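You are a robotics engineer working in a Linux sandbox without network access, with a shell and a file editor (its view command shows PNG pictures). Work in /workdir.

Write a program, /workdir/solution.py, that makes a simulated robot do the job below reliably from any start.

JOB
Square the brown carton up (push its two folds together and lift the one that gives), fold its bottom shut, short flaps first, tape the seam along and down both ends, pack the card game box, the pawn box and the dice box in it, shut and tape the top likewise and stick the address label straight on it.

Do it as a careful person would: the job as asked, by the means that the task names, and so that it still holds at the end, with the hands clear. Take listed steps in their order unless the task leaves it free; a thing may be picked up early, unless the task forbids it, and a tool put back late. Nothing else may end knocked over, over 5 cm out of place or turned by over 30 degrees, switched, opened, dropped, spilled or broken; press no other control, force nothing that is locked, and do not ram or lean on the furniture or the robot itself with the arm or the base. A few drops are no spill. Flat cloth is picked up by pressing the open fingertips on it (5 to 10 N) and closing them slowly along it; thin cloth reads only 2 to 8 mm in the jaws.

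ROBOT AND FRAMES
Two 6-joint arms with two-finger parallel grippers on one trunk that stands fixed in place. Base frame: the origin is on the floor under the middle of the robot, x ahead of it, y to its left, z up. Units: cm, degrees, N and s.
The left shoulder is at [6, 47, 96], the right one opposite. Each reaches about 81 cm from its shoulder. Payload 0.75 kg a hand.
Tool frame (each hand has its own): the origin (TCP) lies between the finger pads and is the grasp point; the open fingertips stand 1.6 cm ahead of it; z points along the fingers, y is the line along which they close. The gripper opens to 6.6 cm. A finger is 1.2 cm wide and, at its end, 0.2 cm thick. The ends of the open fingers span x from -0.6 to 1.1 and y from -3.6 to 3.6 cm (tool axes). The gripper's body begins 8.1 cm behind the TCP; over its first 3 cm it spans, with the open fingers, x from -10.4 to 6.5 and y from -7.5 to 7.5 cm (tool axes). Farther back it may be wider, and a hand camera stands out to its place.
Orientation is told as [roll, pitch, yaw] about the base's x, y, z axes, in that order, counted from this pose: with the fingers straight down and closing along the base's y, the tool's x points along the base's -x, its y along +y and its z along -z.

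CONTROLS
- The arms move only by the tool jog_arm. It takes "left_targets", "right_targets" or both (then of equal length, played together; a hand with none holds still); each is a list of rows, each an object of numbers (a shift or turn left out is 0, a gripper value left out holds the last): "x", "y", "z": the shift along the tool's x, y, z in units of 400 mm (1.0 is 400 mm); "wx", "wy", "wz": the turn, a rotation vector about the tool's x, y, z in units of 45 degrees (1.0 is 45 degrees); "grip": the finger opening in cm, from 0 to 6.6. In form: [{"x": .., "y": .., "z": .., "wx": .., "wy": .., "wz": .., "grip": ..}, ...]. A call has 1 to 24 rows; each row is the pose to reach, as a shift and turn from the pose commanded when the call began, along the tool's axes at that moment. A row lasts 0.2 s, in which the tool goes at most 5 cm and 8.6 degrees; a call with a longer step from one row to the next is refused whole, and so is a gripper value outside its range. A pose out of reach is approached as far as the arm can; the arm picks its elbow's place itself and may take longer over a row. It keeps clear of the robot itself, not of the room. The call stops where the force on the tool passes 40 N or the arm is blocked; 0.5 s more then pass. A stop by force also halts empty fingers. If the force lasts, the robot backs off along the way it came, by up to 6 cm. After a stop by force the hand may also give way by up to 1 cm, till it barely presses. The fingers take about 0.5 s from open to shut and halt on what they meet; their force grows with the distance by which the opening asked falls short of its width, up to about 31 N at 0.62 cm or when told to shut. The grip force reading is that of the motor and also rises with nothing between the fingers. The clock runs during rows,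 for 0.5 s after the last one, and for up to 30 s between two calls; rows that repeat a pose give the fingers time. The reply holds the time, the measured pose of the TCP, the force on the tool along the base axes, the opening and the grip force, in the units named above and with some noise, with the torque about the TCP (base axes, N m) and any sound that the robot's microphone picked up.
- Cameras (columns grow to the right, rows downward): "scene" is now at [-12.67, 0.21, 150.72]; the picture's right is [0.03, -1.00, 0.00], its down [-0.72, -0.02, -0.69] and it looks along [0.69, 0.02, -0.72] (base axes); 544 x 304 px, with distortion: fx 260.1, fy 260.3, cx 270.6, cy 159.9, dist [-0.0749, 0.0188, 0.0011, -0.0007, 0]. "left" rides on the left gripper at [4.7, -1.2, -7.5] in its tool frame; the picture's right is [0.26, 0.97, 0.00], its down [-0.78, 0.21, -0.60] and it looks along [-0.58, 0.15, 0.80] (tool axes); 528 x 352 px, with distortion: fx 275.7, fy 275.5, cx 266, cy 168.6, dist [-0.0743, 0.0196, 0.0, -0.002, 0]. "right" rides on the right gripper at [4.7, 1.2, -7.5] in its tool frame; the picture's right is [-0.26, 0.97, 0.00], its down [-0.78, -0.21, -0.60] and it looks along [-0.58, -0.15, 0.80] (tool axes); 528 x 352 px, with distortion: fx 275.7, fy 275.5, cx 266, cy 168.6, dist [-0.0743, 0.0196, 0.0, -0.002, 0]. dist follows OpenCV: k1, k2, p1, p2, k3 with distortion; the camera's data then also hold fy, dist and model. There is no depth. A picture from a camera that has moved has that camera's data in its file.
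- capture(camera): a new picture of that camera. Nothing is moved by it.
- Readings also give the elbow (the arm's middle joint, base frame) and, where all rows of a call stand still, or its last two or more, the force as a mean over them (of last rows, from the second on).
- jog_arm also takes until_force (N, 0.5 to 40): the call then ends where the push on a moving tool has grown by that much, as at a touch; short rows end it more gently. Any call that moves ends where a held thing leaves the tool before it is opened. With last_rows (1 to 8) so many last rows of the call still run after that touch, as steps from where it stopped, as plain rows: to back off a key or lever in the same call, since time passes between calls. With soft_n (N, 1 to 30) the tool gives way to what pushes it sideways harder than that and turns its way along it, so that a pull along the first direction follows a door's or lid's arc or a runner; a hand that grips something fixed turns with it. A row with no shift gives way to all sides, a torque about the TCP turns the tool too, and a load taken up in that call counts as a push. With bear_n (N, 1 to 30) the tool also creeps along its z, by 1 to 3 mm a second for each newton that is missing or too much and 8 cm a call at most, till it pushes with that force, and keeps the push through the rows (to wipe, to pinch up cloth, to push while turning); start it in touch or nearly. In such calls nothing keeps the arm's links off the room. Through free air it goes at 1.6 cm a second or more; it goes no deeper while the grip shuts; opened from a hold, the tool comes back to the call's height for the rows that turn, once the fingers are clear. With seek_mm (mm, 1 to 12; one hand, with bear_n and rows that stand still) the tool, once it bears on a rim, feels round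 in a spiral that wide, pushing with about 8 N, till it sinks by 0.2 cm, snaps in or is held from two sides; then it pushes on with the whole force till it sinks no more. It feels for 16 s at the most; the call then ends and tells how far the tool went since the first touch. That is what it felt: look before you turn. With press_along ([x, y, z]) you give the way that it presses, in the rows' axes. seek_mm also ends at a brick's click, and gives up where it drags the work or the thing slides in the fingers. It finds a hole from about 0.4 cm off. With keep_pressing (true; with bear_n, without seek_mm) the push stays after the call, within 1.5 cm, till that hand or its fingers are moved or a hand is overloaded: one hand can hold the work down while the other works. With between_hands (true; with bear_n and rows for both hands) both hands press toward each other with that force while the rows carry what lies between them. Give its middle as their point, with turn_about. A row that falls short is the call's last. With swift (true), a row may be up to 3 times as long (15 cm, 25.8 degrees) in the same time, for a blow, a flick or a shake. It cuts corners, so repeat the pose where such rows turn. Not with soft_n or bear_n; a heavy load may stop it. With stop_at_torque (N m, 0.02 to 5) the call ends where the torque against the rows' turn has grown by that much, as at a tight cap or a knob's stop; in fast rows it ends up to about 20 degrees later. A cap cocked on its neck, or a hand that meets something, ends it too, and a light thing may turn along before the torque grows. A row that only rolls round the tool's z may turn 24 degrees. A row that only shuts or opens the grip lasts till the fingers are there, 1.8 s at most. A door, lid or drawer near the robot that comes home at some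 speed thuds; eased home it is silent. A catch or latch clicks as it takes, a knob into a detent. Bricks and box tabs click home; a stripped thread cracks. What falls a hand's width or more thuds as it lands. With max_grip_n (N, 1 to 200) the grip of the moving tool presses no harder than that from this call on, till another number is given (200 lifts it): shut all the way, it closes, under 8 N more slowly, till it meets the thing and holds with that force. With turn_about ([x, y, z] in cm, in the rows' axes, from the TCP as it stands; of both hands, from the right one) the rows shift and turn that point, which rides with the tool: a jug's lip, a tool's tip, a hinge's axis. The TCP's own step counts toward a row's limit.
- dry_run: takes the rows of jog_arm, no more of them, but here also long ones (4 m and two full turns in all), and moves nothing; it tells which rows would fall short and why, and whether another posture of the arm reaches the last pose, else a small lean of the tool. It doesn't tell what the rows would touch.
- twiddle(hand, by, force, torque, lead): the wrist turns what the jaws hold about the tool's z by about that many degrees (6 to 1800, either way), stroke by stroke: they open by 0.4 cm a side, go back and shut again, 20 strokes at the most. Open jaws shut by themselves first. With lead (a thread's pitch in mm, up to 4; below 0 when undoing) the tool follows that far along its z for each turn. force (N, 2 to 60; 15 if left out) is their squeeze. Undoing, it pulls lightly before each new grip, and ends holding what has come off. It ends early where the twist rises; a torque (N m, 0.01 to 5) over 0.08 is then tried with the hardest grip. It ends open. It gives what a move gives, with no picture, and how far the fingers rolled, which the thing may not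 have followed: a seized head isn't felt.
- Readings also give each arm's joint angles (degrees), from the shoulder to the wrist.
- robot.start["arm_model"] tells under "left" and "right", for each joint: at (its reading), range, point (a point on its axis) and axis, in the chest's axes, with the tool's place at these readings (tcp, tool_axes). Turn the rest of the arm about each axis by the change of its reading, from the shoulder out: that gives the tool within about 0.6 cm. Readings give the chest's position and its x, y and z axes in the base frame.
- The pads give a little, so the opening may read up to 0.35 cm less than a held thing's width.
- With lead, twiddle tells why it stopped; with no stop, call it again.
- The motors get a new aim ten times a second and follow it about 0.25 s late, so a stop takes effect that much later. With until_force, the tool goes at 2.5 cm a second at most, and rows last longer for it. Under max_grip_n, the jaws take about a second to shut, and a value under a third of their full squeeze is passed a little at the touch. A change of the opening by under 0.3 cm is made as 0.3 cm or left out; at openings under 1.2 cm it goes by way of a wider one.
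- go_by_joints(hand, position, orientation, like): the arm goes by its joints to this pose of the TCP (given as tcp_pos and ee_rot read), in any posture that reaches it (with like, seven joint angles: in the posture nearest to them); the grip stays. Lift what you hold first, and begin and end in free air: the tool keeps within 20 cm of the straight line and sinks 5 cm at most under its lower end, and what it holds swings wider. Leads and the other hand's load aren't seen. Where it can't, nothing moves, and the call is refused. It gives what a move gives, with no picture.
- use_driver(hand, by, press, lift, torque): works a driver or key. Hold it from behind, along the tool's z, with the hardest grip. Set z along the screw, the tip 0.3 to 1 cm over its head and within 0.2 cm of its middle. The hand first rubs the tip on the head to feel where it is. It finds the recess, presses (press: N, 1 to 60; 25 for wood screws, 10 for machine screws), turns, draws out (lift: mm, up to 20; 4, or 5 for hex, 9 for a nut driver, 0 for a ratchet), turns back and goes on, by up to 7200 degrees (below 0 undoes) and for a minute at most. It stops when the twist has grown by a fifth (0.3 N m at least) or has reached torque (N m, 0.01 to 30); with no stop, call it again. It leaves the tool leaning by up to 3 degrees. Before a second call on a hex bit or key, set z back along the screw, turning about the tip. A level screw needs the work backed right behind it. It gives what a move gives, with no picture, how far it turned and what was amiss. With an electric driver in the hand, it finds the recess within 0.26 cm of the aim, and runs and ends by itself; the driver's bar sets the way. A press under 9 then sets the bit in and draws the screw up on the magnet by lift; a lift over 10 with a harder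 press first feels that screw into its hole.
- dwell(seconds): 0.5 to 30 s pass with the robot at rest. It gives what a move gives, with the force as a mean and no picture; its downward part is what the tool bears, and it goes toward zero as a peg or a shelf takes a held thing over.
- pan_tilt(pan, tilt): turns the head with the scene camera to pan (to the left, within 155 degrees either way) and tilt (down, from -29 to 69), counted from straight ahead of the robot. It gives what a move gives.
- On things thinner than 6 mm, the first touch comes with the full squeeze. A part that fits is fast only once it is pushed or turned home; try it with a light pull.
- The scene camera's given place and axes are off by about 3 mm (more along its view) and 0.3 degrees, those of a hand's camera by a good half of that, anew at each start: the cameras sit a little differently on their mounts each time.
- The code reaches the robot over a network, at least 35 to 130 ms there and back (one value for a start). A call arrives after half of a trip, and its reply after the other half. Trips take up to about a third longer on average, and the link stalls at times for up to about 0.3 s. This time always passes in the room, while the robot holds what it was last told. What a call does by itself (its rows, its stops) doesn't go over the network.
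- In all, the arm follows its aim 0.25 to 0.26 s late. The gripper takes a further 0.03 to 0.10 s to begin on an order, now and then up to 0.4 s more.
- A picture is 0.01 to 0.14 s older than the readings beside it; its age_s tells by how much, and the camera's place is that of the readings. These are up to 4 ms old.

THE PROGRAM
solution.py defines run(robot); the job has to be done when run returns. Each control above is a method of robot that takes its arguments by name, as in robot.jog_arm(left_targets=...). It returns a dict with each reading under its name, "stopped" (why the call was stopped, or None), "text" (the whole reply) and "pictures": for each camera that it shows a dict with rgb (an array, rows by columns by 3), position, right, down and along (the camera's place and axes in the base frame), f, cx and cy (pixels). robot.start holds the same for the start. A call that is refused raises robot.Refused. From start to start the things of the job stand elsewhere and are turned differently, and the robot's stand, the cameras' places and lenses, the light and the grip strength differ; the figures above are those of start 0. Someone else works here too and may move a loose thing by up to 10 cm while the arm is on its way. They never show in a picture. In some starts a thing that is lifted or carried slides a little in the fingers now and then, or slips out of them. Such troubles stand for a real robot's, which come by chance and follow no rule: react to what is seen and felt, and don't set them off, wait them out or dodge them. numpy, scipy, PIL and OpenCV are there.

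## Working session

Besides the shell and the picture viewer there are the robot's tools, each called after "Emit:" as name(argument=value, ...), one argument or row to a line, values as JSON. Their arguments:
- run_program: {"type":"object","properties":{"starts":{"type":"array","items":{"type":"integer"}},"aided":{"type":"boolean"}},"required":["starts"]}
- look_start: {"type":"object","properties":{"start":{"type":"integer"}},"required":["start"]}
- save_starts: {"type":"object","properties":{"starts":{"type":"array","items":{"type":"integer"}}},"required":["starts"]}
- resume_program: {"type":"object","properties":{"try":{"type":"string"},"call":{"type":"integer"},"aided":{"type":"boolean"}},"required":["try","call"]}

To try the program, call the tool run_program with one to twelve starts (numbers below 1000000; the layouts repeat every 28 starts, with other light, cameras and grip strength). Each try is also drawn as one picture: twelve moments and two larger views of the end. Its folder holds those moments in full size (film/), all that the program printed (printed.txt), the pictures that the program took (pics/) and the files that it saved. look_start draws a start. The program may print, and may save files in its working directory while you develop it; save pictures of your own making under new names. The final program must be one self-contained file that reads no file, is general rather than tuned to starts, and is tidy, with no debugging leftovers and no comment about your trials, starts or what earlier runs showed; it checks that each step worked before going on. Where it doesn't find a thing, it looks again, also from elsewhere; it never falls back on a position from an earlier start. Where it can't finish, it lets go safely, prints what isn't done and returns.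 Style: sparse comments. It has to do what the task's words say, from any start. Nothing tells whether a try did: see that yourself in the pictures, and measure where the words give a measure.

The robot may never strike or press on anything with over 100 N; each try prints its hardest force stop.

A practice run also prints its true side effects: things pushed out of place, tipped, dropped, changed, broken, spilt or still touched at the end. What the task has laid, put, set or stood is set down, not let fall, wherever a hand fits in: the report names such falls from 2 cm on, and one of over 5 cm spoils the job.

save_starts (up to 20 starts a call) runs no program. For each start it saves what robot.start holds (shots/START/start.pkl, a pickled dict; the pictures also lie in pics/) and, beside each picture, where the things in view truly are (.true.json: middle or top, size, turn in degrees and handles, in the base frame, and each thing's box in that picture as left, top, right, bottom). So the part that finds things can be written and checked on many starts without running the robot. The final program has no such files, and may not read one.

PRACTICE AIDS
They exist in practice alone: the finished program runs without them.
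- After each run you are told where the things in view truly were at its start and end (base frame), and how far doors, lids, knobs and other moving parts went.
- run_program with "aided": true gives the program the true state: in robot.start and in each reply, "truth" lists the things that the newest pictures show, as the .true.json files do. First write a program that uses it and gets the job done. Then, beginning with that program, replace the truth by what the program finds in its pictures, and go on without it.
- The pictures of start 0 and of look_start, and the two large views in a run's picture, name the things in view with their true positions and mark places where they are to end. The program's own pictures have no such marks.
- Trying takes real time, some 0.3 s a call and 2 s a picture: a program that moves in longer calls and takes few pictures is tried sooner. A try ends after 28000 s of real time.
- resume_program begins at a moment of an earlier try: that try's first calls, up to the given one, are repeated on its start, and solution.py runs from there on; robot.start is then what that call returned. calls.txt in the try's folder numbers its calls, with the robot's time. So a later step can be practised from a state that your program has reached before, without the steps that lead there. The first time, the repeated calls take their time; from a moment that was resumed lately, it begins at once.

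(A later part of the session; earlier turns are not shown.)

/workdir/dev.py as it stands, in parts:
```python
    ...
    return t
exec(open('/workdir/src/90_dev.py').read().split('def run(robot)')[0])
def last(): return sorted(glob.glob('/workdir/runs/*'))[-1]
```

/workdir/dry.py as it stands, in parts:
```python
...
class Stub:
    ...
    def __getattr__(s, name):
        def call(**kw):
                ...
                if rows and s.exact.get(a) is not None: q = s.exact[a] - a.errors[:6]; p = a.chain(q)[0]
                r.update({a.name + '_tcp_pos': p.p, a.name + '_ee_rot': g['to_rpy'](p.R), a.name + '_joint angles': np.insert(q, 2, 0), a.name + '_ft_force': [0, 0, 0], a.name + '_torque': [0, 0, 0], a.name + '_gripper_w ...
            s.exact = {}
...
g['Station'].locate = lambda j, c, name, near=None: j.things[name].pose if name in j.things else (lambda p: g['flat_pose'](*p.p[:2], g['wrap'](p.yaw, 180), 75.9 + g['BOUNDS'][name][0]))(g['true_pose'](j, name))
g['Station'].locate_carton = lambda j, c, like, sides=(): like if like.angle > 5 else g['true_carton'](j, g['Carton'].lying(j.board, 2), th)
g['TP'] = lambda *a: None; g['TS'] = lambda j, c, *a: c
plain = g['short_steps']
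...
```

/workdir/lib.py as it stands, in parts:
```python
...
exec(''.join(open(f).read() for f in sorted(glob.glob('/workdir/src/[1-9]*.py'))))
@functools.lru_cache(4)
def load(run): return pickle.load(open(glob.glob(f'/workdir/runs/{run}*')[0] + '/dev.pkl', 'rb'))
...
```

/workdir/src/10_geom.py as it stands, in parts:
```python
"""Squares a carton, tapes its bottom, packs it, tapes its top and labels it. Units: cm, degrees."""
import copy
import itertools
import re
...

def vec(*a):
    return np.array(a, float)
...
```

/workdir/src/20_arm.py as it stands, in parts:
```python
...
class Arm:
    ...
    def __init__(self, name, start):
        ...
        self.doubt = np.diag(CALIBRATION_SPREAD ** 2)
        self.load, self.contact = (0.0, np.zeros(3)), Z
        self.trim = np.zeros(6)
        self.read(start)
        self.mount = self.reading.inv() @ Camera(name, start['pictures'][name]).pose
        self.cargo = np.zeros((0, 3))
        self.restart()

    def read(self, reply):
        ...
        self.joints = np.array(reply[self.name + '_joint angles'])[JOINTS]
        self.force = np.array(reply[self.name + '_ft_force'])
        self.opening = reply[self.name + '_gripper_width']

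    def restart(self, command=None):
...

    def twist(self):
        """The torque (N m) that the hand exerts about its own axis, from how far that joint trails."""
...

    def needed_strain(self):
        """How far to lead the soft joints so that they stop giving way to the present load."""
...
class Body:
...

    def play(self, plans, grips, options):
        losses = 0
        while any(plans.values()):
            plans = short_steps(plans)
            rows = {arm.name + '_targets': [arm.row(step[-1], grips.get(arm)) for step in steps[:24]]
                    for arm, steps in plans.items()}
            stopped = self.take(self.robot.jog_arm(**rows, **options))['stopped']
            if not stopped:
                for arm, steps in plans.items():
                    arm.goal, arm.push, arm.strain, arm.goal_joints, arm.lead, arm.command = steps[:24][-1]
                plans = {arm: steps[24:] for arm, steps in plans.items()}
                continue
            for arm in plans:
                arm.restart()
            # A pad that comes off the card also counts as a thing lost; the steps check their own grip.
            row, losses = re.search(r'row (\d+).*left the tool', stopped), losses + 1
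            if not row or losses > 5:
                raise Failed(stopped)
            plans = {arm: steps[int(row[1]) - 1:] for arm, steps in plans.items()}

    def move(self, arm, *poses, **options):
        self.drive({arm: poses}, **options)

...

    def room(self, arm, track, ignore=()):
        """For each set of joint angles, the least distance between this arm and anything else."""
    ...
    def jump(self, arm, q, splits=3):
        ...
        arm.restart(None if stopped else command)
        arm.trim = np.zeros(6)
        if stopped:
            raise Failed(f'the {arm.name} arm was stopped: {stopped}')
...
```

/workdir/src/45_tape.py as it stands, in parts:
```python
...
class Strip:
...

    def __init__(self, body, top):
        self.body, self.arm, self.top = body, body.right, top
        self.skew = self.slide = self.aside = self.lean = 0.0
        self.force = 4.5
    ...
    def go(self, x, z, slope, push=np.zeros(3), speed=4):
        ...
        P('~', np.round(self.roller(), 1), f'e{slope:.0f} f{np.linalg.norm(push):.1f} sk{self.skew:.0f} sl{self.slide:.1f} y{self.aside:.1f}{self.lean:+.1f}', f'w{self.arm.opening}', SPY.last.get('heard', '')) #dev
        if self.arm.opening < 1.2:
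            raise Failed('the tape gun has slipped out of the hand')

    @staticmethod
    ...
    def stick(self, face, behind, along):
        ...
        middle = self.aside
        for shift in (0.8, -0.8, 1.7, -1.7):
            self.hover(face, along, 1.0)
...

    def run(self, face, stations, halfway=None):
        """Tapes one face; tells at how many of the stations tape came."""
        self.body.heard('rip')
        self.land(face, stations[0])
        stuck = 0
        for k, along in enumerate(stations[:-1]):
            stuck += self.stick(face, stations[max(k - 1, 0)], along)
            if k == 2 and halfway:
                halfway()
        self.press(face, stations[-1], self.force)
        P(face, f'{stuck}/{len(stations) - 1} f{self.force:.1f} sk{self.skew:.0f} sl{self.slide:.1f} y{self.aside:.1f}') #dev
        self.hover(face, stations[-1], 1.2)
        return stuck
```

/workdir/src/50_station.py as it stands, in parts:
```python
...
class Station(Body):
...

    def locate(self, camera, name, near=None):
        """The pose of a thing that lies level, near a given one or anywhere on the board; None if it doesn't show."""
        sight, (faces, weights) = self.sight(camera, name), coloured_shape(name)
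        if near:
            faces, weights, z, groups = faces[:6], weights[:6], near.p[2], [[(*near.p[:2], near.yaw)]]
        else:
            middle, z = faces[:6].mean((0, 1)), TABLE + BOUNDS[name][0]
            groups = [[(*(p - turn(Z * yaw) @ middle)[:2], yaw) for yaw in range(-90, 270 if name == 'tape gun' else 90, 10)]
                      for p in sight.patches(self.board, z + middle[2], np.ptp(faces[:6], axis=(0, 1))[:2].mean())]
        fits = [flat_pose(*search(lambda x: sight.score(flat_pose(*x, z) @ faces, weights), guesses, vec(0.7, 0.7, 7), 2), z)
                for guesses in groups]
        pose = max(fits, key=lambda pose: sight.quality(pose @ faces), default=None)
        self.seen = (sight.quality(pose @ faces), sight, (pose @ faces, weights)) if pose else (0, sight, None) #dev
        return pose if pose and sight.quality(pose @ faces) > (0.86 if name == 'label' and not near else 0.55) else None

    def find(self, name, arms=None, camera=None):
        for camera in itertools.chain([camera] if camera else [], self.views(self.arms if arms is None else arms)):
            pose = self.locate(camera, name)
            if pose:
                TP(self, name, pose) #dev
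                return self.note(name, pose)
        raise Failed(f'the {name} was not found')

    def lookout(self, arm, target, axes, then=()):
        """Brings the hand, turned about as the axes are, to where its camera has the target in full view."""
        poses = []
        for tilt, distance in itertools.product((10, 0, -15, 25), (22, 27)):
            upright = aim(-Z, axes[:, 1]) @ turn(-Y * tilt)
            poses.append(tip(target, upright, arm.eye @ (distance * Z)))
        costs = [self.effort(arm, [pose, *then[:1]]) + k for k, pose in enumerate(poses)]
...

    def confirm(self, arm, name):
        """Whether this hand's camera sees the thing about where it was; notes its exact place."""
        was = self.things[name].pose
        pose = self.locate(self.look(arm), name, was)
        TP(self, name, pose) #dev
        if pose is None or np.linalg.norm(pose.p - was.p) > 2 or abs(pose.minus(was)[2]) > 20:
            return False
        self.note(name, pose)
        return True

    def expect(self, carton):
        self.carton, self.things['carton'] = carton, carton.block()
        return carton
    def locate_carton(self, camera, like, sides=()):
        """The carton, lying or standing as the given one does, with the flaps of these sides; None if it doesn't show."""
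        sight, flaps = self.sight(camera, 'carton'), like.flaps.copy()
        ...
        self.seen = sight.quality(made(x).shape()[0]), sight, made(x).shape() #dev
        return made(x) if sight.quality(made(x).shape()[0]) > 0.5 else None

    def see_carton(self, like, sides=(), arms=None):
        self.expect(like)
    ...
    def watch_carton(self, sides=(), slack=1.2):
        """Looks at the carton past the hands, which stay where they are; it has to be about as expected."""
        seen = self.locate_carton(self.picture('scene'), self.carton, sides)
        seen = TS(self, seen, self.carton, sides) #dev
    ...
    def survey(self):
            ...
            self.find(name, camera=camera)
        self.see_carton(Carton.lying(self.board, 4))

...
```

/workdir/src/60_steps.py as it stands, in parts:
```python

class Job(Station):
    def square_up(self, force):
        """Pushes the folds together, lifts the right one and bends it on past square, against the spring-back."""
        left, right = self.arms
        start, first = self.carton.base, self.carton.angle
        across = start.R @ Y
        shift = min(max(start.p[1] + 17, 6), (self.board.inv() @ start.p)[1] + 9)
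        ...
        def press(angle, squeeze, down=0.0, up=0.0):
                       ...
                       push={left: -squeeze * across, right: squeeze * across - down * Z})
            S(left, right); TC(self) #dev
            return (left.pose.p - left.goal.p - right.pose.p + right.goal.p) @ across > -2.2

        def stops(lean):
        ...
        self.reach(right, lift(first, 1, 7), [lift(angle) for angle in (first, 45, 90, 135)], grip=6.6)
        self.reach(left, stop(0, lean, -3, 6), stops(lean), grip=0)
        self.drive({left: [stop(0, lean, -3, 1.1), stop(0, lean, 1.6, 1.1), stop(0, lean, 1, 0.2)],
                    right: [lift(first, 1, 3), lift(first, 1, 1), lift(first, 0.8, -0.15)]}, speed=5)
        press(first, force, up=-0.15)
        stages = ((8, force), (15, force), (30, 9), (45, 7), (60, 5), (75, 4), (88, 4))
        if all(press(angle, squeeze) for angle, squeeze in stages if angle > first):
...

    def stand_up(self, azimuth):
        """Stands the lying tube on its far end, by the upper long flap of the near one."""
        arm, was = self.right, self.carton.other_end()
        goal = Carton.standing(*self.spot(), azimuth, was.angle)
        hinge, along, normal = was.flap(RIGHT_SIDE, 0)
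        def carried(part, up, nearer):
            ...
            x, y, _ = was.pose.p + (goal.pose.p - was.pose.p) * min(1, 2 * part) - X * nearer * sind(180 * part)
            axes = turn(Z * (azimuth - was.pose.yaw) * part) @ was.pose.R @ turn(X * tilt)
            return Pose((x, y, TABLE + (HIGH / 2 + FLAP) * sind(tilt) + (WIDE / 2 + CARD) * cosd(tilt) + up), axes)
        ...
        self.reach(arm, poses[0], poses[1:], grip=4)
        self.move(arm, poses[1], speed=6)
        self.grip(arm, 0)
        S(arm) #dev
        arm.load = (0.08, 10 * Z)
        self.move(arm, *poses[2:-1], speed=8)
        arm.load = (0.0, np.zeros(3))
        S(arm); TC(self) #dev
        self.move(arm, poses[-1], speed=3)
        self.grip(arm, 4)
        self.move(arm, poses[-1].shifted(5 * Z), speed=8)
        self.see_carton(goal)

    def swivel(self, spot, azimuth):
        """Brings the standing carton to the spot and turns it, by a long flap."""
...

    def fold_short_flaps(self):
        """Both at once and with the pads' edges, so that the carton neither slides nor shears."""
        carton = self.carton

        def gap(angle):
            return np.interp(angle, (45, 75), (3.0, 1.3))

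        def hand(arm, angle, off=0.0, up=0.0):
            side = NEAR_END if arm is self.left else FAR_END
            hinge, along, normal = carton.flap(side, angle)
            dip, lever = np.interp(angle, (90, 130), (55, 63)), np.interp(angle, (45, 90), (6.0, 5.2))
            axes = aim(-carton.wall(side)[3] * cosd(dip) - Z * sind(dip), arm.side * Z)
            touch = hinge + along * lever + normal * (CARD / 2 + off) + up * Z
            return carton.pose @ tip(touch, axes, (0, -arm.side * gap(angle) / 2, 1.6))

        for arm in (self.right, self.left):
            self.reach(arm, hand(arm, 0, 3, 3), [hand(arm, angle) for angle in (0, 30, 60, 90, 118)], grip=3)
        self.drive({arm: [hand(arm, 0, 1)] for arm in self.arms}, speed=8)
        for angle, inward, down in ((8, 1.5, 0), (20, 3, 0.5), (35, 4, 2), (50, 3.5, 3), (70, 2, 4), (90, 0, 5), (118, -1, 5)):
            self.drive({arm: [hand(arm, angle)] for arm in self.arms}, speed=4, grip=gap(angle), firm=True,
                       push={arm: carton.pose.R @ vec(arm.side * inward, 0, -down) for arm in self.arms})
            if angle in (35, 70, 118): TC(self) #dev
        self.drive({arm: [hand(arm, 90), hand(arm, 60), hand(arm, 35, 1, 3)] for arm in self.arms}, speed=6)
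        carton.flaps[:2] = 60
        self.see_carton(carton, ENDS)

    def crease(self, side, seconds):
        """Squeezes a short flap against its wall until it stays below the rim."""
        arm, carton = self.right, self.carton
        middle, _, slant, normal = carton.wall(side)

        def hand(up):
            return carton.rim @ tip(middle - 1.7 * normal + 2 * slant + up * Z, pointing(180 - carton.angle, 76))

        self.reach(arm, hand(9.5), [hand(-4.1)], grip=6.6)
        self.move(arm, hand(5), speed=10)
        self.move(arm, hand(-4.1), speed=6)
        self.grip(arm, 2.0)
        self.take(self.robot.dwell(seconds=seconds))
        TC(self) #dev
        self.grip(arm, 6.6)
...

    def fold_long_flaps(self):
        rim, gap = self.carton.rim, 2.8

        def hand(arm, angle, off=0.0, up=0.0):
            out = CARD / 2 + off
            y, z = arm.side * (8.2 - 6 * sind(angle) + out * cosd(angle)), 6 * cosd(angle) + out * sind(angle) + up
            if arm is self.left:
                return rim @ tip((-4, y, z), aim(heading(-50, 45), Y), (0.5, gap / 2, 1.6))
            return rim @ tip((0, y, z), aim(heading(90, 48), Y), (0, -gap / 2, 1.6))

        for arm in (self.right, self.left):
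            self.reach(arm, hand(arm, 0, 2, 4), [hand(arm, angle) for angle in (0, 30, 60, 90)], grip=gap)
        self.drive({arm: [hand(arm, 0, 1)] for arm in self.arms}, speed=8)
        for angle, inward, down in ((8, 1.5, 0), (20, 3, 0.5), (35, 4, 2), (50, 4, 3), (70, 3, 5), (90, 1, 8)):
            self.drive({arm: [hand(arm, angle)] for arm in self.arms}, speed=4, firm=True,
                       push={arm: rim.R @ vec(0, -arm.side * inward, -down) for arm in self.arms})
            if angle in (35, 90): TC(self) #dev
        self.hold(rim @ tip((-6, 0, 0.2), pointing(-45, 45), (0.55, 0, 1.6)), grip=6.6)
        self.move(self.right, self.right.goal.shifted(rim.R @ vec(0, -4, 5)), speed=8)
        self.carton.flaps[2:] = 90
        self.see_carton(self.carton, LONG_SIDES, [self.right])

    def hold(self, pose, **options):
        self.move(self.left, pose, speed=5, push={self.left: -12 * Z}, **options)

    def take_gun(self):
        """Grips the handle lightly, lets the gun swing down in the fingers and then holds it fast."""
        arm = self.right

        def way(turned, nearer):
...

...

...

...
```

View /workdir/tmp/m.png

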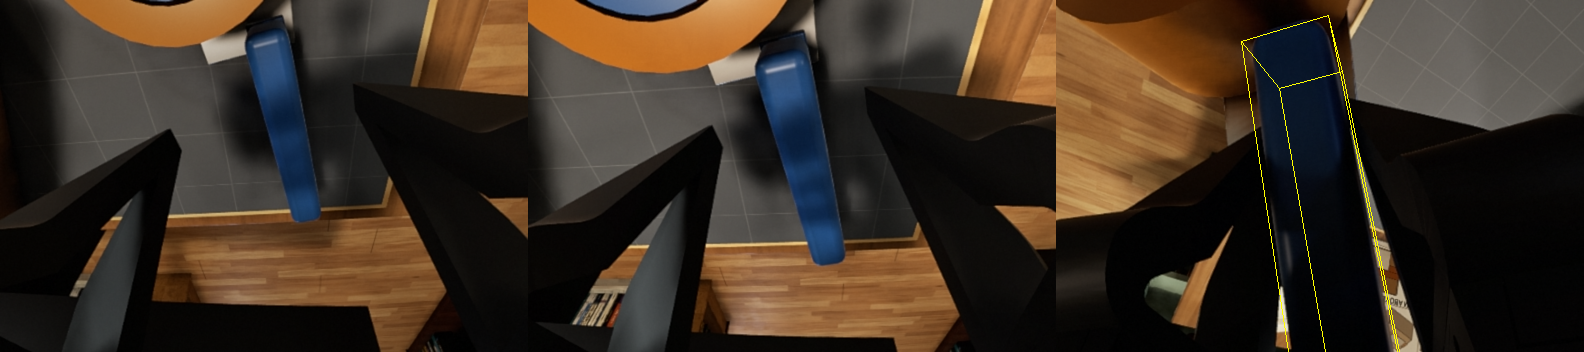

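```bash
cd /workdir && cp -r src old/src_064 && python3 - <<'E'
from ed import *
F='src/20_arm.py'
sub(F,'''        self.load, self.contact = (0.0, np.zeros(3)), Z
        self.trim''','''        self.trim''','''        self.cargo = np.zeros((0, 3))
        self.restart()
''','''        self.empty()
        self.restart()

    def empty(self):
        """Forgets what the hand held: its name and width, mass and middle, outline, and the way it came."""
        self.held, self.load, self.cargo, self.trail = None, (0.0, np.zeros(3)), np.zeros((0, 3)), []
        self.contact = Z
''','''        self.force = np.array(reply[self.name + '_ft_force'])
        self.opening = reply[self.name + '_gripper_width']
''','''        self.opening, self.squeeze = reply[self.name + '_gripper_width'], reply[self.name + '_gripper_force']
        self.force = np.array(reply[self.name + '_ft_force']) #dev
''')
s=open('/workdir/'+F).read(); a=s.index('    def twist('); b=s.index('    def needed_strain'); open('/workdir/'+F,'w').write(s[:a]+s[b:])
redef(F,'play','''
    def play(self, plans, grips, options):
        losses = 0
        while any(plans.values()):
            plans = short_steps(plans)
            rows = {arm.name + '_targets': [arm.row(step[-1], grips.get(arm)) for step in steps[:24]]
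                    for arm, steps in plans.items()}
            stopped = self.take(self.robot.jog_arm(**rows, **options))['stopped']
            # A pad that comes off the card also counts as a thing lost, so the opening decides.
            row = stopped and re.search(r'row (\\d+)', stopped)
            done = int(row[1]) - 1 if row else 0 if stopped else 24
            for arm, steps in plans.items():
                arm.trail += [step[3] for step in steps[:done:4]]
                arm.goal, arm.push, arm.strain, arm.goal_joints, arm.lead, arm.command = steps[:24][-1]
                if stopped:
                    arm.restart()
            self.check_holds()
            losses += bool(stopped)
            if stopped and ('left the tool' not in stopped or losses > 5):
                raise Failed(stopped)
            plans = {arm: steps[done:] for arm, steps in plans.items()}
''')
sub(F,'''    def room(self''','''    def seize(self, arm, name, least, most, force=200):
        """Shuts the fingers on a thing, which has to keep them so far apart."""
        self.grip(arm, 0, force)
        S(arm) #dev
        if not least <= arm.opening <= most:
            raise Failed(f'the fingers missed the {name}')
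        arm.held, arm.trail = (name, least), [arm.goal_joints]

    def release(self, arm, opening):
        arm.empty()
        self.grip(arm, opening)

    def check_holds(self):
        for arm in self.arms:
            if arm.held and arm.opening < 0.8 * arm.held[1]:
                name = arm.held[0]
                arm.empty()
                raise Failed(f'the {name} slipped out of the fingers')

    def let_go(self):
        """Takes back what the hands carry, opens them and draws them clear."""
        paths = {}
        for arm in self.arms:
            with contextlib.suppress(Failed):
                for q in arm.trail[::-1] if arm.held else ():
                    self.jump(arm, q)
            arm.empty()
            back = Z if arm.goal.R[2, 2] < -0.85 else unit(0.3 * Z - arm.goal.R[:, 2])
            paths[arm], q = [arm.goal] * 3, arm.goal_joints
            for distance in range(2, 25, 2):
                if self.room(arm, [q])[0] > (3 if distance > 10 else 9):
                    break
                q, miss = arm.solve(arm.goal.shifted(distance * back), q)
                paths[arm] += [arm.goal.shifted(distance * back)] * int(miss < 1)
        with contextlib.suppress(Failed):
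            self.drive(paths, speed=8, grip=6.6, max_grip_n=200)

    def room(self''','''        arm.trim = np.zeros(6)
        if stopped:''','''        arm.trim, arm.trail = np.zeros(6), arm.trail + [arm.goal_joints]
        self.check_holds()
        if stopped:''')
sub('src/10_geom.py','import copy\n','import contextlib\nimport copy\n')
sub('src/90_dev.py'," 'tw', round(a.twist(), 2),","","dict(cargo=np.zeros((0, 3)), adrift=False)","dict(cargo=np.zeros((0, 3)), adrift=False, held=None, trail=[], squeeze=0)",
"        job.arms = (job.left, job.right)\n        if","        job.arms = (job.left, job.right); job.__dict__.setdefault('maybe', ())\n        if","def T(*names)","def print(*a): P('PRINT', *a)\ndef T(*names)")
sub('lib.py',"@functools","del print\n@functools")

F='src/50_station.py'
redef(F,'locate','''
    def locate(self, camera, name, near=None):
        """The pose of a thing that lies level, near a given one or anywhere on the board; None if it doesn't show."""
        sight, (faces, weights) = self.sight(camera, name), coloured_shape(name)
        if near:
            faces, weights, z = faces[:6], weights[:6], near.p[2]
            groups = [[(*near.p[:2], near.yaw + yaw) for yaw in (range(-90, 90, 15) if name in BOXES else [0])]]
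        else:
            middle, z = faces[:6].mean((0, 1)), TABLE + BOUNDS[name][0]
            groups = [[(*(p - turn(Z * yaw) @ middle)[:2], yaw) for yaw in range(-90, 270 if name == 'tape gun' else 90, 15)]
                      for p in sight.patches(self.board, z + middle[2], np.ptp(faces[:6], axis=(0, 1))[:2].mean())]
        fits = [flat_pose(*search(lambda x: sight.score(flat_pose(*x, z) @ faces, weights), guesses, vec(0.7, 0.7, 7)), z)
                for guesses in groups]
        if name == 'label' and not near:
            # Unlike a patch of sun, the label has the black front of its feeder under it.
            fits = [pose for pose in fits if camera.sample(pose @ np.linspace((-3.4, -3, -5), (-3.4, 3, -5), 9)).mean() < 55]
        pose = max(fits, key=lambda pose: sight.quality(pose @ faces), default=None)
        self.seen = (sight.quality(pose @ faces), sight, (pose @ faces, weights)) if pose else (0, sight, None) #dev
        return pose if pose and sight.quality(pose @ faces) > (0.55 if near else 0.8 if name == 'label' else 0.65) else None
''')
redef(F,'find','''
    def find(self, name, arms=None, camera=None):
        """Looks whether the thing is still where it was, and else for its new place."""
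        was = self.things[name].pose if name in self.things else None
        for camera in itertools.chain([camera] if camera else [], self.views(self.arms if arms is None else arms)):
            pose = was and self.locate(camera, name, was)
            if pose and np.linalg.norm(pose.p - was.p) < 1.2:
                return
            pose = self.locate(camera, name)
            TP(self, name, pose) #dev
            if pose:
                return self.note(name, pose)
        raise Failed(f'the {name} was not found')
''')
redef(F,'confirm','''
    def confirm(self, arm, name):
        """The exact pose of a thing that this hand's camera has to see about where it was."""
        was, middle = self.things[name].pose, coloured_shape(name)[0][:6].mean((0, 1))
        pose = self.locate(self.look(arm), name, was)
        TP(self, name, pose) #dev
        if pose:
            self.note(name, pose)
        if not pose or np.linalg.norm(pose @ middle - was @ middle) > 2 or abs(pose.minus(was)[2]) > 20:
            raise Failed(f'the {name} has moved')
        return pose
''')
redef(F,'expect','''
    def expect(self, carton, *maybe):
        """Notes how the carton should be now, and how else it may be if the step has failed."""
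        self.carton, self.maybe, self.things['carton'] = carton, maybe, carton.block()
        return carton
''')
sub(F,'''"""The carton, lying or standing as the given one does, with the flaps of these sides; None if it doesn't show."""''','''"""Score and state of a carton that lies or stands as the given one does; fits the flaps of these sides."""''',
"return made(x) if sight.quality(made(x).shape()[0]) > 0.5 else None","return (score(x), made(x)) if sight.quality(made(x).shape()[0]) > 0.5 else (-np.inf, None)",
"seen = self.locate_carton(self.picture('scene'), self.carton, sides)","seen = self.locate_carton(self.picture('scene'), self.carton, sides)[1]",
"        self.see_carton(Carton.lying(self.board, 4))","        self.expect(Carton.lying(self.board, 2))\n        self.see_carton()")
redef(F,'see_carton','''
    def see_carton(self, sides=(), arms=None):
        self.things['carton'] = self.carton.block()
        for camera in self.views(self.arms if arms is None else arms):
            fits = [self.locate_carton(camera, like, sides) for like in (self.carton, *self.maybe)]
            carton = max(fits, key=lambda fit: fit[0])[1]
            if self.maybe: P('  scores', [round(f[0], 0) for f in fits]); self.locate_carton(camera, carton or self.carton) #dev
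            carton = TS(self, carton, carton or self.carton, sides) #dev
            if carton:
                return self.expect(carton)
        raise Failed('the carton was not found')

    def contents(self):
        """The boxes that the right hand's camera sees in the open carton."""
        arm, top = self.right, self.carton.rim.shifted(FLAP * Z)
        poses = [top @ Pose(R=turn(Z * way)) @ tip((-5, 0, 15), pointing(0, 112), arm.eye.p) for way in (0, 180)]
        self.reach(arm, min(poses, key=lambda pose: self.effort(arm, [pose])), grip=6.6)
        camera = self.picture(arm.name).at(arm.camera_pose())
        inside = camera.covered([Block(self.carton.pose, (-10, -7.5, 0), (10, 7.5, 0)).points()])
        counts = {name: (self.sight(camera, name).coarse[inside] > 0.5).sum() for name in BOXES}
        P('  contents', *counts.values()) #dev
        return [name for name in BOXES if counts[name] > 250]
''')

F='src/45_tape.py'
sub(F,'''    def __init__(self, body, top):
        self.body, self.arm, self.top = body, body.right, top
''','''    def __init__(self, body, top, stuck):
        self.body, self.arm, self.top, self.stuck = body, body.right, top, stuck
''','''        if self.arm.opening < 1.2:
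            raise Failed('the tape gun has slipped out of the hand')
''','',"for shift in (0.8, -0.8, 1.7, -1.7):","for shift in (0.8, -0.8) if self.stuck[face] else (0.8, -0.8, 1.7, -1.7):")
redef(F,'run','''
    def run(self, face, stations, halfway=None):
        """Tapes one face and notes the stations at which tape came."""
        self.body.heard('rip')
        self.land(face, stations[0])
        for k, along in enumerate(stations):
            if along in self.stuck[face] or along == stations[-1]:
                self.press(face, along, self.force)
            elif self.stick(face, stations[max(k - 1, 0)], along):
                self.stuck[face].add(along)
            if k == 2 and halfway:
                halfway()
        P(face, f'{len(self.stuck[face])}/{len(stations) - 1} f{self.force:.1f} sk{self.skew:.0f} sl{self.slide:.1f} y{self.aside:.1f}') #dev
        self.hover(face, stations[-1], 1.2)

    def leave(self):
        """Takes the gun from wherever it is to the carton's right."""
        gun = self.top.inv() @ self.arm.goal @ GUN_GRIP.inv()
        out = gun.shifted(X * np.sign(gun.p[0]) * 2 * (gun.p[2] < 1 and abs(gun.p[0]) > 11))
        up = out.shifted(Z * max(0, 4 - gun.p[2]))
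        self.body.move(self.arm, *(self.top @ pose @ GUN_GRIP for pose in (out, up, gun_at(0.7 * gun.p[0], 6, 75, -22))), speed=12)
''')

F='src/60_steps.py'
sub(F,'''    def square_up(self, force):''','''    def insist(self, step, *args, sides=(), tries=4):
        """Does a step; where it fails, clears the hands, looks anew and does it again."""
        for _ in range(tries - 1):
            try:
                return step(*args)
            except Failed as trouble:
                print(f'{trouble}; trying again')
                TROUBLE(self) #dev
                self.let_go()
                self.see_carton(sides)
        return step(*args)

    def square_up(self, forces):''',"start, first = self.carton.base, self.carton.angle\n","start, first, force = self.carton.base, self.carton.angle if self.carton.angle > 7 else 2, next(forces)\n",
'''            S(left, right); TC(self) #dev
            return''','''            if angle in (8, 15): S(left, right); TC(self) #dev
            return''','''stops(lean), grip=0)
''','''stops(lean), grip=0)
        self.watch_carton()
''')
s=open('/workdir/'+F).read(); a=s.index('        stages = ((8, force)'); b=s.index('    def stand_up')
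open('/workdir/'+F,'w').write(s[:a]+'''        for angle, squeeze in ((8, force), (15, force), (30, 9), (45, 7), (60, 5), (75, 4), (88, 4)):
            if angle > first and not press(angle, squeeze):
                raise Failed('the fold slipped off the fingers')
        self.expect(Carton.lying(base(88), 100))
        self.drive({left: [stop(88, lean, 4, 1)], right: [lift(100, up=0.4)]}, speed=5, push={right: 2 * across - 8 * Z})
        self.move(left, stop(88, lean, 5, 7))
        self.park(left)
        self.move(right, *(lift(angle, up=0.6) for angle in (110, 120, 128, 136)), speed=6, push={right: 1.5 * across - 6 * Z})
        self.take(self.robot.dwell(seconds=8))
        self.move(right, *(lift(angle, up=0.6) for angle in (120, 105, 95)), speed=8)
        self.move(right, *(lift(angle, up=0.8) for angle in (85, 75)), lift(70, 1, 5), speed=3)
        self.expect(Carton.lying(base(88), 80))
        if self.see_carton().angle < 66:
            raise Failed('the carton has sprung back')

'''+s[b:])
sub(F,"goal = Carton.standing(*self.spot(), azimuth, was.angle)","goal = Carton.standing(*spot.p[:2], spot.yaw, was.angle)","def stand_up(self, azimuth)","def stand_up(self, spot)","(azimuth - was.pose.yaw) * part","(spot.yaw - was.pose.yaw) * part",
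'''        self.move(arm, poses[1], speed=6)
        self.grip(arm, 0)
        S(arm) #dev
        arm.load = (0.08, 10 * Z)
''','''        self.watch_carton()
        self.move(arm, poses[1], speed=6)
        self.seize(arm, 'carton', 0.1, 0.7)
        self.expect(goal, self.carton)
        arm.load = (0.08, 10 * Z)
''','''        S(arm); TC(self) #dev
        self.move(arm, poses[-1], speed=3)
        self.grip(arm, 4)
        self.move(arm, poses[-1].shifted(5 * Z), speed=8)
        self.see_carton(goal)
''','''        self.move(arm, poses[-1], speed=3)
        self.release(arm, 4)
        self.move(arm, poses[-1].shifted(5 * Z), speed=8)
        if not self.see_carton().upright:
            raise Failed('the carton has not stayed up')
''','''        arm, was = self.right, self.carton.other_end()
''','''        if self.carton.upright:
            return
        arm, was = self.right, self.carton.other_end()
''')
redef(F,'swivel','''
    def swivel(self, spot):
        """Brings the standing carton to the spot and turns it, by a long flap."""
        arm = self.right

        def hand(rim, up=0.0):
            return rim @ tip((0, -WIDE / 2 - CARD / 2, 5.5 + up), aim(-Z, Y))

        for _ in range(4):
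            was = self.carton
            goal = Carton.standing(*spot.p[:2], spot.yaw, was.angle, was.flaps, was.sealed)
            miss = goal.pose.minus(was.pose)
            if abs(miss[2]) < 5 and np.linalg.norm(miss[3:]) < 2 or max(was.flaps[2:]) > 20:
                return
            way = [hand(was.rim.toward(goal.rim, t), 1.5) for t in np.linspace(0, 1, 7)]
            way = arm.either_way([hand(was.rim, 5), hand(was.rim), *way, hand(goal.rim), hand(goal.rim, 5)])
            self.reach(arm, way[0], way[1:], grip=4)
            self.watch_carton()
            self.move(arm, way[1], speed=8)
            self.seize(arm, 'carton', 0.1, 0.7)
            self.expect(goal, *[was] * (abs(miss[2]) > 45))
            self.move(arm, *way[2:-2], speed=8)
            self.move(arm, way[-2], speed=3)
            self.release(arm, 4)
            self.move(arm, way[-1], speed=8)
            self.see_carton()
        raise Failed('the carton could not be turned')
''')
redef(F,'fold_short_flaps','''
    def fold_short_flaps(self):
        """Both at once and with the pads' edges, a little toward the sharp corners, which also squares the tube."""
        self.swivel(self.spot(-60, -14))
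        carton = self.carton

        def gap(angle):
            return np.interp(angle, (45, 75), (2.6, 1.3))

        def hand(arm, angle, off=0.0, up=0.0):
            side, squared = NEAR_END if arm is self.left else FAR_END, np.interp(angle, (0, 30), (carton.angle, 90))
            hinge, along, normal = Carton(Pose(), squared).flap(side, angle)
            _, _, slant, outward = Carton(Pose(), squared).wall(side)
            dip = min(np.interp(angle, (0, 20, 35, 50, 70, 90, 130), (55, 70, 73, 67, 57, 55, 63)), steepest[arm])
            touch = hinge + along * np.interp(angle, (45, 90), (6.0, 5.2)) + normal * (CARD / 2 + off) + up * Z
            touch += slant * arm.side * np.clip(0.075 * (90 - carton.angle), -1.3, 1.3)
            axes = aim(-outward * cosd(dip) - Z * sind(dip), arm.side * Z)
            return carton.pose @ tip(touch, axes, (0, -arm.side * gap(angle) / 2, 1.6))

        steepest = dict.fromkeys(self.arms, 73)
        for arm in (self.right, self.left):
            while steepest[arm] > 55 and not arm.postures(hand(arm, 25, -0.7, 0.5)):
                steepest[arm] -= 3
            self.reach(arm, hand(arm, 0, 3, 3), [hand(arm, angle) for angle in (0, 20, 35, 60, 90, 118)], grip=gap(0))
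        P('steepest', *steepest.values()) #dev
        self.watch_carton()
        self.drive({arm: [hand(arm, 0, 1)] for arm in self.arms}, speed=8)
        for angle, inward, down in ((8, 1.5, 0), (20, 3, 0.5), (35, 4, 2), (50, 3.5, 3), (70, 2, 4), (90, 0, 5), (118, -1, 5)):
            self.drive({arm: [hand(arm, angle)] for arm in self.arms}, speed=4, grip=gap(angle), firm=True,
                       push={arm: carton.pose.R @ vec(arm.side * inward, 0, -down) for arm in self.arms})
            if angle in (20,): TC(self) #dev
            if angle == 35:
                self.carton = Carton(carton.pose, 90, np.maximum(carton.flaps, (35, 35, 0, 0)), carton.sealed)
                if abs(self.watch_carton(slack=3).angle - 90) > 25:
                    raise Failed('the carton is giving way sideways')
        self.drive({arm: [hand(arm, 90), hand(arm, 70), hand(arm, 70, 3, 3)] for arm in self.arms}, speed=6)
        self.carton.flaps[:2] = 60
        if min(self.see_carton(ENDS).flaps[:2]) < 35:
            raise Failed('a short flap is still up')
''')
redef(F,'crease','''
    def crease(self, side):
        """Squeezes a short flap against its wall until it stays below the rim."""
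        if abs(self.carton.pose.yaw + 60) > 12 or np.linalg.norm((self.carton.pose.p - self.spot(-60, -14).p)[:2]) > 3:
            self.swivel(self.spot(-60, -14))
        arm, carton = self.right, self.carton
        middle, _, slant, normal = carton.wall(side)

        def hand(up):
            return carton.rim @ tip(middle - 1.7 * normal + 2 * slant + up * Z, pointing(180 - carton.angle, 76))

        self.reach(arm, hand(9.5), [hand(-4.1)], grip=6.6)
        self.watch_carton()
        self.move(arm, hand(-4.1), speed=7)
        self.grip(arm, 2.0)
        self.take(self.robot.dwell(seconds=10))
        P('crease', arm.opening, arm.squeeze) #dev
        if arm.squeeze < 1.5:
            raise Failed('the fingers missed a short flap')
        self.grip(arm, 6.6)
        self.move(arm, hand(9.5), speed=10)
        carton.flaps[side] = 94
        self.see_carton()
''')
redef(F,'fold_long_flaps','''
    def fold_long_flaps(self):
        """Folds both at once; the left hand then holds them down."""
        self.swivel(self.spot(-30))
        gap, rest = 2.8, {self.left: self.carton.flaps[LEFT_SIDE], self.right: self.carton.flaps[RIGHT_SIDE]}

        def hand(arm, angle, off=0.0, up=0.0):
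            angle, out = max(angle, rest[arm] - 15), CARD / 2 + off
            x = -1.5 - arm.side * np.interp(angle, (35, 70), (0, 2))
            y, z = arm.side * (8.2 - 6 * sind(angle) + out * cosd(angle)), 6 * cosd(angle) + out * sind(angle) + up
            if arm is self.left:
                return self.carton.rim @ tip((x, y, z), aim(heading(-50, 45), Y), (0.5, gap / 2, 1.6))
            return self.carton.rim @ tip((x, y, z), aim(heading(90, 48), Y), (0, -gap / 2, 1.6))

        for arm in (self.right, self.left):
            self.reach(arm, hand(arm, 0, 2, 4), [hand(arm, angle) for angle in (0, 35, 70, 90)], grip=gap)
        self.watch_carton()
        self.drive({arm: [hand(arm, 0, 1)] for arm in self.arms}, speed=8)
        for angle, inward, down in ((8, 1.5, 0), (20, 3, 0.5), (35, 4, 2), (50, 4, 3), (70, 3, 5), (90, 1, 8)):
            self.drive({arm: [hand(arm, angle)] for arm in self.arms}, speed=4, firm=True,
                       push={arm: self.carton.pose.R @ vec(0, -arm.side * inward, -down)
                             for arm in self.arms if angle >= rest[arm]})
            self.carton.flaps[2:] = np.maximum(self.carton.flaps[2:], angle)
            if angle == 35:
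                self.carton = self.watch_carton(LONG_SIDES, slack=4)
                if min(self.carton.flaps[2:]) < 15:
                    raise Jammed('a long flap is stuck against a short one')
        TC(self) #dev
        self.hold(self.carton.rim @ tip((-5.3, 0, 0.2), pointing(-45, 45), (0.55, 0, 1.6)), grip=6.6)
        self.move(self.right, self.right.goal.shifted(self.carton.pose.R @ vec(0, -4, 5)), speed=8)
        S(self.left) #dev
        if self.see_carton(LONG_SIDES, [self.right]).flaps[RIGHT_SIDE] < 72:
            raise Failed('a long flap has sprung up')
''')
sub('src/10_geom.py','def vec(','class Jammed(Failed):\n    pass\n\n\ndef vec(')
redef(F,'take_gun','''
    def take_gun(self):
        """Grips the handle lightly, lets the gun swing down in the fingers and then holds it fast."""
        arm = self.right

        def way(turned, nearer, aside):
            gun = self.things['tape gun'].pose
            eased = gun.turned(Z * turned, gun @ GUN_PIVOT).shifted(gun.R @ vec(-nearer, aside, 0))
            poses = [tipped(gun, 0), tipped(gun, 3)] + [tipped(eased, angle) for angle in np.linspace(5, GUN_TILT, 6)]
            return [poses[0].shifted(8 * Z), *poses, poses[-1].shifted(6 * Z - 2 * X)]

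        def easiest():
            """The gun may have to be drawn aside a little before the wrist can tip it up."""
            easings, best = itertools.product(range(-24, 25, 4), range(-6, 16, 3), (0, -3, 3, -6)), (np.inf, (0, 0, 0))
            for price, easing in sorted((abs(a) + abs(b) + 1.5 * abs(c), (a, b, c)) for a, b, c in easings):
                if price + 20 < best[0]:
                    best = min(best, (arm.best_track(way(*easing))[1] + price, easing))
            P('gun', best) #dev
            return way(*best[1])

        self.find('tape gun', [arm])
        poses = easiest()
        self.reach(arm, poses[0], poses[1:], grip=6.6)
        self.gun_home = self.confirm(arm, 'tape gun')
        self.gun_way = easiest()
        self.move(arm, self.gun_way[1].shifted(4.5 * Z), speed=8, grip=5.5)
        self.settle(arm)
        self.move(arm, self.gun_way[1], speed=6)
        self.seize(arm, 'tape gun', 1.7, 3.2, 12)
        del self.things['tape gun']
        arm.load = (0.2, GUN_GRIP.inv() @ vec(-15, 4.5, 0))
        self.move(arm, *self.gun_way[2:-1], speed=6)
        self.grip(arm, 0)
        arm.load, arm.cargo = (0.35, GUN_GRIP.inv() @ vec(-12, 4.5, 0)), GUN_GRIP.inv() @ GUN_OUTLINE
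        self.move(arm, self.gun_way[-1], speed=8)
        aside = np.r_[-14, arm.goal_joints[1:]]
        self.way_back = [np.r_[aside[:5], -65], aside, arm.goal_joints]
        self.glide(arm, aside, self.way_back[0])
''')
sub(F,'''        arm.load, arm.contact = (0.0, np.zeros(3)), Z
        self.grip(arm, 5.5)
''','''        self.release(arm, 5.5)
''')
redef(F,'tape','''
    def lay_tape(self, strip):
        def make_way():
            beside = strip.top @ tip((0, 6.4, 0.2), pointing(-60, 38), (0.55, 0, 1.6))
            self.move(self.left, self.left.goal.shifted(2 * Z), beside.shifted(2 * Z), grip=4, speed=10)
            self.hold(beside)

        self.move(self.right, strip.top @ gun_at(16, -3, 90, -14) @ GUN_GRIP, speed=12)
        strip.hover('far', -4.5, 2.4, speed=10)
        strip.run('far', (-4.5, -2.4, -1.4))
        strip.go(13.8, 2.8, 90)
        strip.hover('top', 8.6, 1.3)
        strip.run('top', (8.6, 5.8, 3.0, 0.2, -2.6, -5.4, -8.3, -9.5), make_way)
        strip.go(-13.8, 3.2, 26, speed=8)
        strip.hover('near', -1.0, 1.0)
        strip.run('near', (-1.0, -3.0, -3.8))
        self.heard('snap')
        strip.go(-16.5, -2, 26, speed=8)
        for z in (4, 8, 12):
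            strip.go(-18, z, 45, speed=8)
            if self.heard('snap'):
                break

    def seal(self, stuck):
        try:
            self.fold_long_flaps()
        except Jammed:
            self.let_go()
            self.see_carton(LONG_SIDES)
            for side in ENDS:
                self.crease(side)
            self.fold_long_flaps()
        self.take_gun()
        GT(self) #dev
        strip, trail = Strip(self, self.carton.rim, stuck), self.right.trail.copy()
        try:
            self.lay_tape(strip)
        finally:
            strip.leave()
            self.right.trail = trail
            self.move(self.left, self.left.goal.shifted(4 * Z), speed=8)
            GT(self) #dev
            if self.right.held:
                self.return_gun()
        if min(self.see_carton(LONG_SIDES).flaps[2:]) < 75:
            stuck['top'].clear()
        if len(stuck['top']) < 5 or not stuck['far'] or not stuck['near']:
            raise Failed('the tape has not stuck all along')
''')
sub(F,'''        was, depth = self.carton, 2.3
''','''        was, depth = self.carton, 2.3
        if was.sealed:
            return
''',"unit(-corner), self.spot(), TABLE","unit(-corner), self.spot(30).p[:2], TABLE",
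'''        carry(stages[:1], 0, off=3.5)
''','''        self.watch_carton()
        carry(stages[:1], 0, off=3.5)
''','''        for part in (stages[1:3], stages[3:9], stages[9:-1]):
            carry(part)
            TC(self); P(self.left.opening, self.right.opening) #dev
''','''        yaw = -48 + 2 * np.degrees(np.arctan2(axis[1], axis[0]))
        self.expect(Carton.standing(x, y, yaw, 180 - was.angle, sealed=True), was)
        for part in (stages[1:2], stages[2:6], stages[6:11], stages[11:-1]):
            carry(part)
            TC(self); P('closed in', self.closed_in(part[-1][1].R @ axis)) #dev
            if self.closed_in(part[-1][1].R @ axis) > 2.5:
                raise Failed('the carton slipped from between the hands')
''','''        self.see_carton(Carton.standing(x, y, -48 + 2 * np.degrees(np.arctan2(axis[1], axis[0])), 180 - was.angle, sealed=True))''',
'''        if not self.see_carton().sealed:
            raise Failed('the carton has not been turned over')''',
'''            return (left.pose.p - left.goal.p - right.pose.p + right.goal.p) @ across > -2.2
''','''            if self.closed_in(-across) > 2.2:
                raise Failed('the fold slipped off the fingers')
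''','''            if angle > first and not press(angle, squeeze):
                raise Failed('the fold slipped off the fingers')
''','''            if angle > first:
                press(angle, squeeze)
''','''    def square_up(self''','''    def closed_in(self, way):
        """How much nearer to each other the hands have come than they were sent, along this way from left to right."""
        return sum(arm.side * (arm.pose.p - arm.goal.p) @ way for arm in self.arms)

    def square_up(self''',"low = 0.3 + 0.55 * sind(tilt) + arm.opening / 2 * abs(sind(roll))","low = max(0.3 + 0.55 * sind(tilt) + arm.opening / 2 * abs(sind(roll)), height - 2.1)")
redef(F,'pick','''
    def pick(self, arm, name, grip):
        width, pose = BOXES[name][1], self.things[name].pose
        self.lookout(arm, pose.p + 2 * Z, (pose @ grip).R, [(pose @ grip).shifted(8 * Z), pose @ grip])
        pose = self.confirm(arm, name)
        self.move(arm, (pose @ grip).shifted(8 * Z), (pose @ grip).shifted(3.5 * Z), speed=10, grip=min(width + 1.8, 6.6))
        self.picture(arm.name) #dev
        self.settle(arm, within=0.12)
        self.move(arm, pose @ grip, speed=5)
        self.seize(arm, name, width - 0.6, width + 0.6, 10)
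        arm.cargo, arm.load = Block(grip.inv(), *BOUNDS[name][1:]).points(), (0.08, np.zeros(3))
        del self.things[name]
        self.move(arm, arm.goal.shifted(8 * Z), speed=10)
''')
redef(F,'put','''
    def put(self, arm, name, pose):
        self.move(arm, pose.shifted(1.5 * Z), speed=7)
        self.move(arm, pose, speed=3)
        S(arm) #dev
        self.release(arm, min(BOXES[name][1] + 1.4, 6.6))
''')
sub(F,"        self.put(arm, name, grip, place, 8)\n","        self.put(arm, name, place @ grip)\n        self.move(arm, arm.goal.shifted(8 * Z), speed=8)\n")
redef(F,'pack','''
    def pack(self, name):
        """The boxes go side by side and the dice on the pawns, low enough for the short flaps to swing past them."""
        right, (level, roll) = self.right, STOWAGE[name]
        if name not in self.things and name in self.contents():
            return
        self.swivel(self.spot(-90, -26))
        camera = next(self.views(self.arms))
        for other in BOXES:
            if other == name or other in self.things:
                self.find(other, camera=camera)
        grips = self.box_grips(right, name, self.things[name].pose)
        if not grips or grips[0][0] > 6:
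            self.relay(name)
            grips = self.box_grips(right, name, self.things[name].pose)
        if not grips:
            raise Failed(f'the right hand cannot take the {name}')
        self.pick(right, name, grips[0][2])
        floor = flat_pose(*self.carton.pose.p[:2], self.carton.pose.yaw)

        def way_in(yaw):
            """The gripper's rail barely fits, so it goes in rolled, one end after the other."""
            seated = Pose(level * Z, turn(Z * yaw)) @ grips[0][2]

            def hand(z, roll, aside):
                return floor @ seated.turned(X * roll, seated @ (-9 * Z)).shifted(vec(0, aside, z - seated.p[2]))

            side, low = np.sign(roll) or 1, seated.p[2]
            entry = [hand(z, 12 * side, aside * side) for z, aside in ((23, 0), (15.5, 0.7), (12.3, 0.7), (11, -0.6), (9, -0.6))]
            sweep = [] if roll else [hand(low + 0.2, 20, 0.3), hand(low + 0.2, 25, 0.5), hand(low + 3, 20, 0)]
            return [*entry, hand(low, roll, 0), *sweep, hand(9, 12 * side, 0), entry[0]]

        poses = min(map(way_in, (0, 180)), key=lambda poses: right.best_track(poses)[1])
        self.reach(right, poses[0], poses[1:])
        self.watch_carton(slack=0.9)
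        self.move(right, poses[1], speed=8)
        self.settle(right, within=0.12)
        self.move(right, *poses[2:5], speed=4)
        S(right) #dev
        self.put(right, name, poses[5])
        if not roll:
            self.move(right, poses[6], speed=4)
            self.move(right, poses[7], speed=3, grip=5.6)
        self.move(right, *poses[6 if roll else 8:], speed=8)
        inside = self.contents()
        for n in BOXES: P(n, np.round(floor.inv() @ W(self) @ SPY.fresh[n]['centre'], 1), SPY.fresh[n]['tilt']) if n in SPY.fresh and n not in self.things else 0 #dev
        self.see_carton()
        if name not in inside:
            raise Failed(f'the {name} is not in the carton')
''')
redef(F,'stick_label','''
    def stick_label(self):
        """Peels the label off by its free end, lays it on a flap from the other end on, and smooths it."""
        left, right = self.arms
        place = self.carton.rim @ Pose((0, 3.6, CARD / 2))

        def pinch(x, z):
            return tip((x, 0, z), aim(heading(0, 25), -Z))

        def wipe(x, z=0.0):
            return place @ tip((x, 0, z), pointing(0, 90))

        arc = [pinch(-4.4, 1.1), pinch(-4.2, 2), pinch(-3.4, 4.2), pinch(-2.2, 6.6), pinch(-2.2, 12)]
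        self.find('label')
        label = self.things['label'].pose
        self.reach(left, label @ pinch(-13, 8) @ Pose(5 * X), [label @ pinch(-4.4, 0)], grip=6.6)
        label = self.confirm(left, 'label')
        self.move(left, label @ pinch(-7.5, 0.2), speed=6, grip=3)
        self.settle(left, within=0.12)
        self.move(left, label @ pinch(-4.4, 0.2), speed=4)
        self.seize(left, 'label', -1, 0.3)
        del self.things['label']
        self.move(left, *(label @ pose for pose in arc), speed=3)
        LT(self) #dev
        if self.locate(self.picture('scene'), 'label', label):
            P('label seems to be on the feeder', self.seen[0]) #dev
        left.cargo = np.array([(x, 2.5, 11.5) for x in (-3.8, 3.8)])
        self.reach(left, place @ arc[-1], [place @ arc[0]])
        self.watch_carton()
        self.move(left, place @ pinch(-2.2, 8.5), speed=6)
        self.settle(left, within=0.12)
        LT(self) #dev
        self.move(left, *(place @ pose for pose in arc[-2::-1]), speed=4)
        left.empty()
        self.reach(right, wipe(3.5, 6), [wipe(5), wipe(-5)], grip=4)
        self.move(right, wipe(3.5, 1), speed=6)
        self.move(right, wipe(3.5), speed=3, push={right: -6 * Z})
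        self.grip(left, 1.5)
        self.move(left, place @ pinch(-8, 1.5), speed=3)
        self.move(left, place @ pinch(-15, 6), speed=8)
        self.park(left)
        for opening in (4.0, 6.0, 1.6):
            self.move(right, right.goal.shifted(Z), speed=5)
            self.move(right, wipe(5, 1), speed=8, grip=opening)
            self.move(right, wipe(5), speed=3, push={right: -5 * Z})
            self.move(right, wipe(-5.2), speed=3, push={right: -5 * Z})
            S(right); TC(self); T('address') #dev
        self.move(right, right.goal.shifted(6 * Z), speed=8)
        self.see_carton()
''')
redef(F,'close_end','''
    def close_end(self):
        self.insist(self.fold_short_flaps, sides=ENDS)
        for side in ENDS:
            self.insist(self.crease, side)
        self.insist(self.seal, {'far': set(), 'top': set(), 'near': set()}, sides=LONG_SIDES)
''')
redef(F,'work','''
    def work(self):
        self.get_bearings()
        self.survey()
        self.insist(self.square_up, iter((12, 14, 16, 16)))
        self.insist(self.stand_up, self.spot(-60, -14))
        self.close_end()
        self.insist(self.flip)
        for name in BOXES:
            self.insist(self.pack, name, tries=6)
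        self.close_end()
        self.insist(self.stick_label)
''')
sub(F,'''

class Job(Station):''','''

# For each box: how high over the board it is let go in the carton, and how far the hand is rolled there.
STOWAGE = {'card game box': (1.0, 0), 'pawn box': (1.3, -9), 'dice box': (4.2, -9)}


class Job(Station):''')
sub('src/90_dev.py','def TS(','''def TROUBLE(j):
    import traceback; P('   at', *[f.name for f in traceback.extract_tb(sys.exc_info()[2])][1:]); j.picture('scene'); SPY.troubles = SPY.__dict__.get('troubles', 0) + 1
    if SPY.troubles > PATIENCE: raise RuntimeError('enough')
def TS(''','HELP = False','HELP = False\nPATIENCE = 99')
sub('dry.py',"lambda j, c, like, sides=(): like if like.angle > 5 else g['true_carton'](j, g['Carton'].lying(j.board, 2), th)","lambda j, c, like, sides=(): (0, like if like.angle > 5 else g['true_carton'](j, g['Carton'].lying(j.board, 2), th))",
"g['TP'] = ","""g['Station'].contents = (lambda f: lambda j: (f(j), list(g['BOXES']))[1])(g['Station'].contents); g['PATIENCE'] = 0; g['Station'].seen = (0,)
def seize(j, arm, name, least, most, force=200): j.grip(arm, max(0.01, (least + most) / 2)); arm.held = (name, least)
g['Body'].seize = seize
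g['TP'] = ""","a.name + '_gripper_width': w}","a.name + '_gripper_width': w, a.name + '_gripper_force': 4}")
E
sed -i 's/shift\\|gun (/shift\\|gun (\\|steepest/' dryall; ./mk exp/full.py; ./dryall 0 19 2 9
```

```text
== 0 shift 7.68 lean (0, 0) steepest 67 73 
TypeError: can't multiply sequence by non-int of type 'numpy.bool'

[94] real time 4.4
in run in experiment in work in close_end in insist in seal in fold_long_flaps in swivel == 19 shift 16.49 lean (0, 0) steepest 67 73 
sol.Failed: the left hand cannot reach [39. -9. 99.]

During handling of the above exception, another exception occurred:

RuntimeError: enough

[65] real time 3.21
in insist in fold_short_flaps in drive in plan in run in experiment in work in close_end in insist == 2 shift 17.06 lean (0, 0) steepest 70 73 
sol.Failed: the left hand cannot reach [ 40.  -7. 100.]

During handling of the above exception, another exception occurred:

RuntimeError: enough

[64] real time 3.17
in insist in fold_short_flaps in drive in plan in run in experiment in work in close_end in insist == 9 shift 6 lean (0, 10) steepest 61 73 
sol.Failed: the left hand cannot reach [ 39. -11.  99.]

During handling of the above exception, another exception occurred:

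RuntimeError: enough

[65] real time 3.17
in insist in fold_short_flaps in drive in plan in run in experiment in work in close_end in insist 
```

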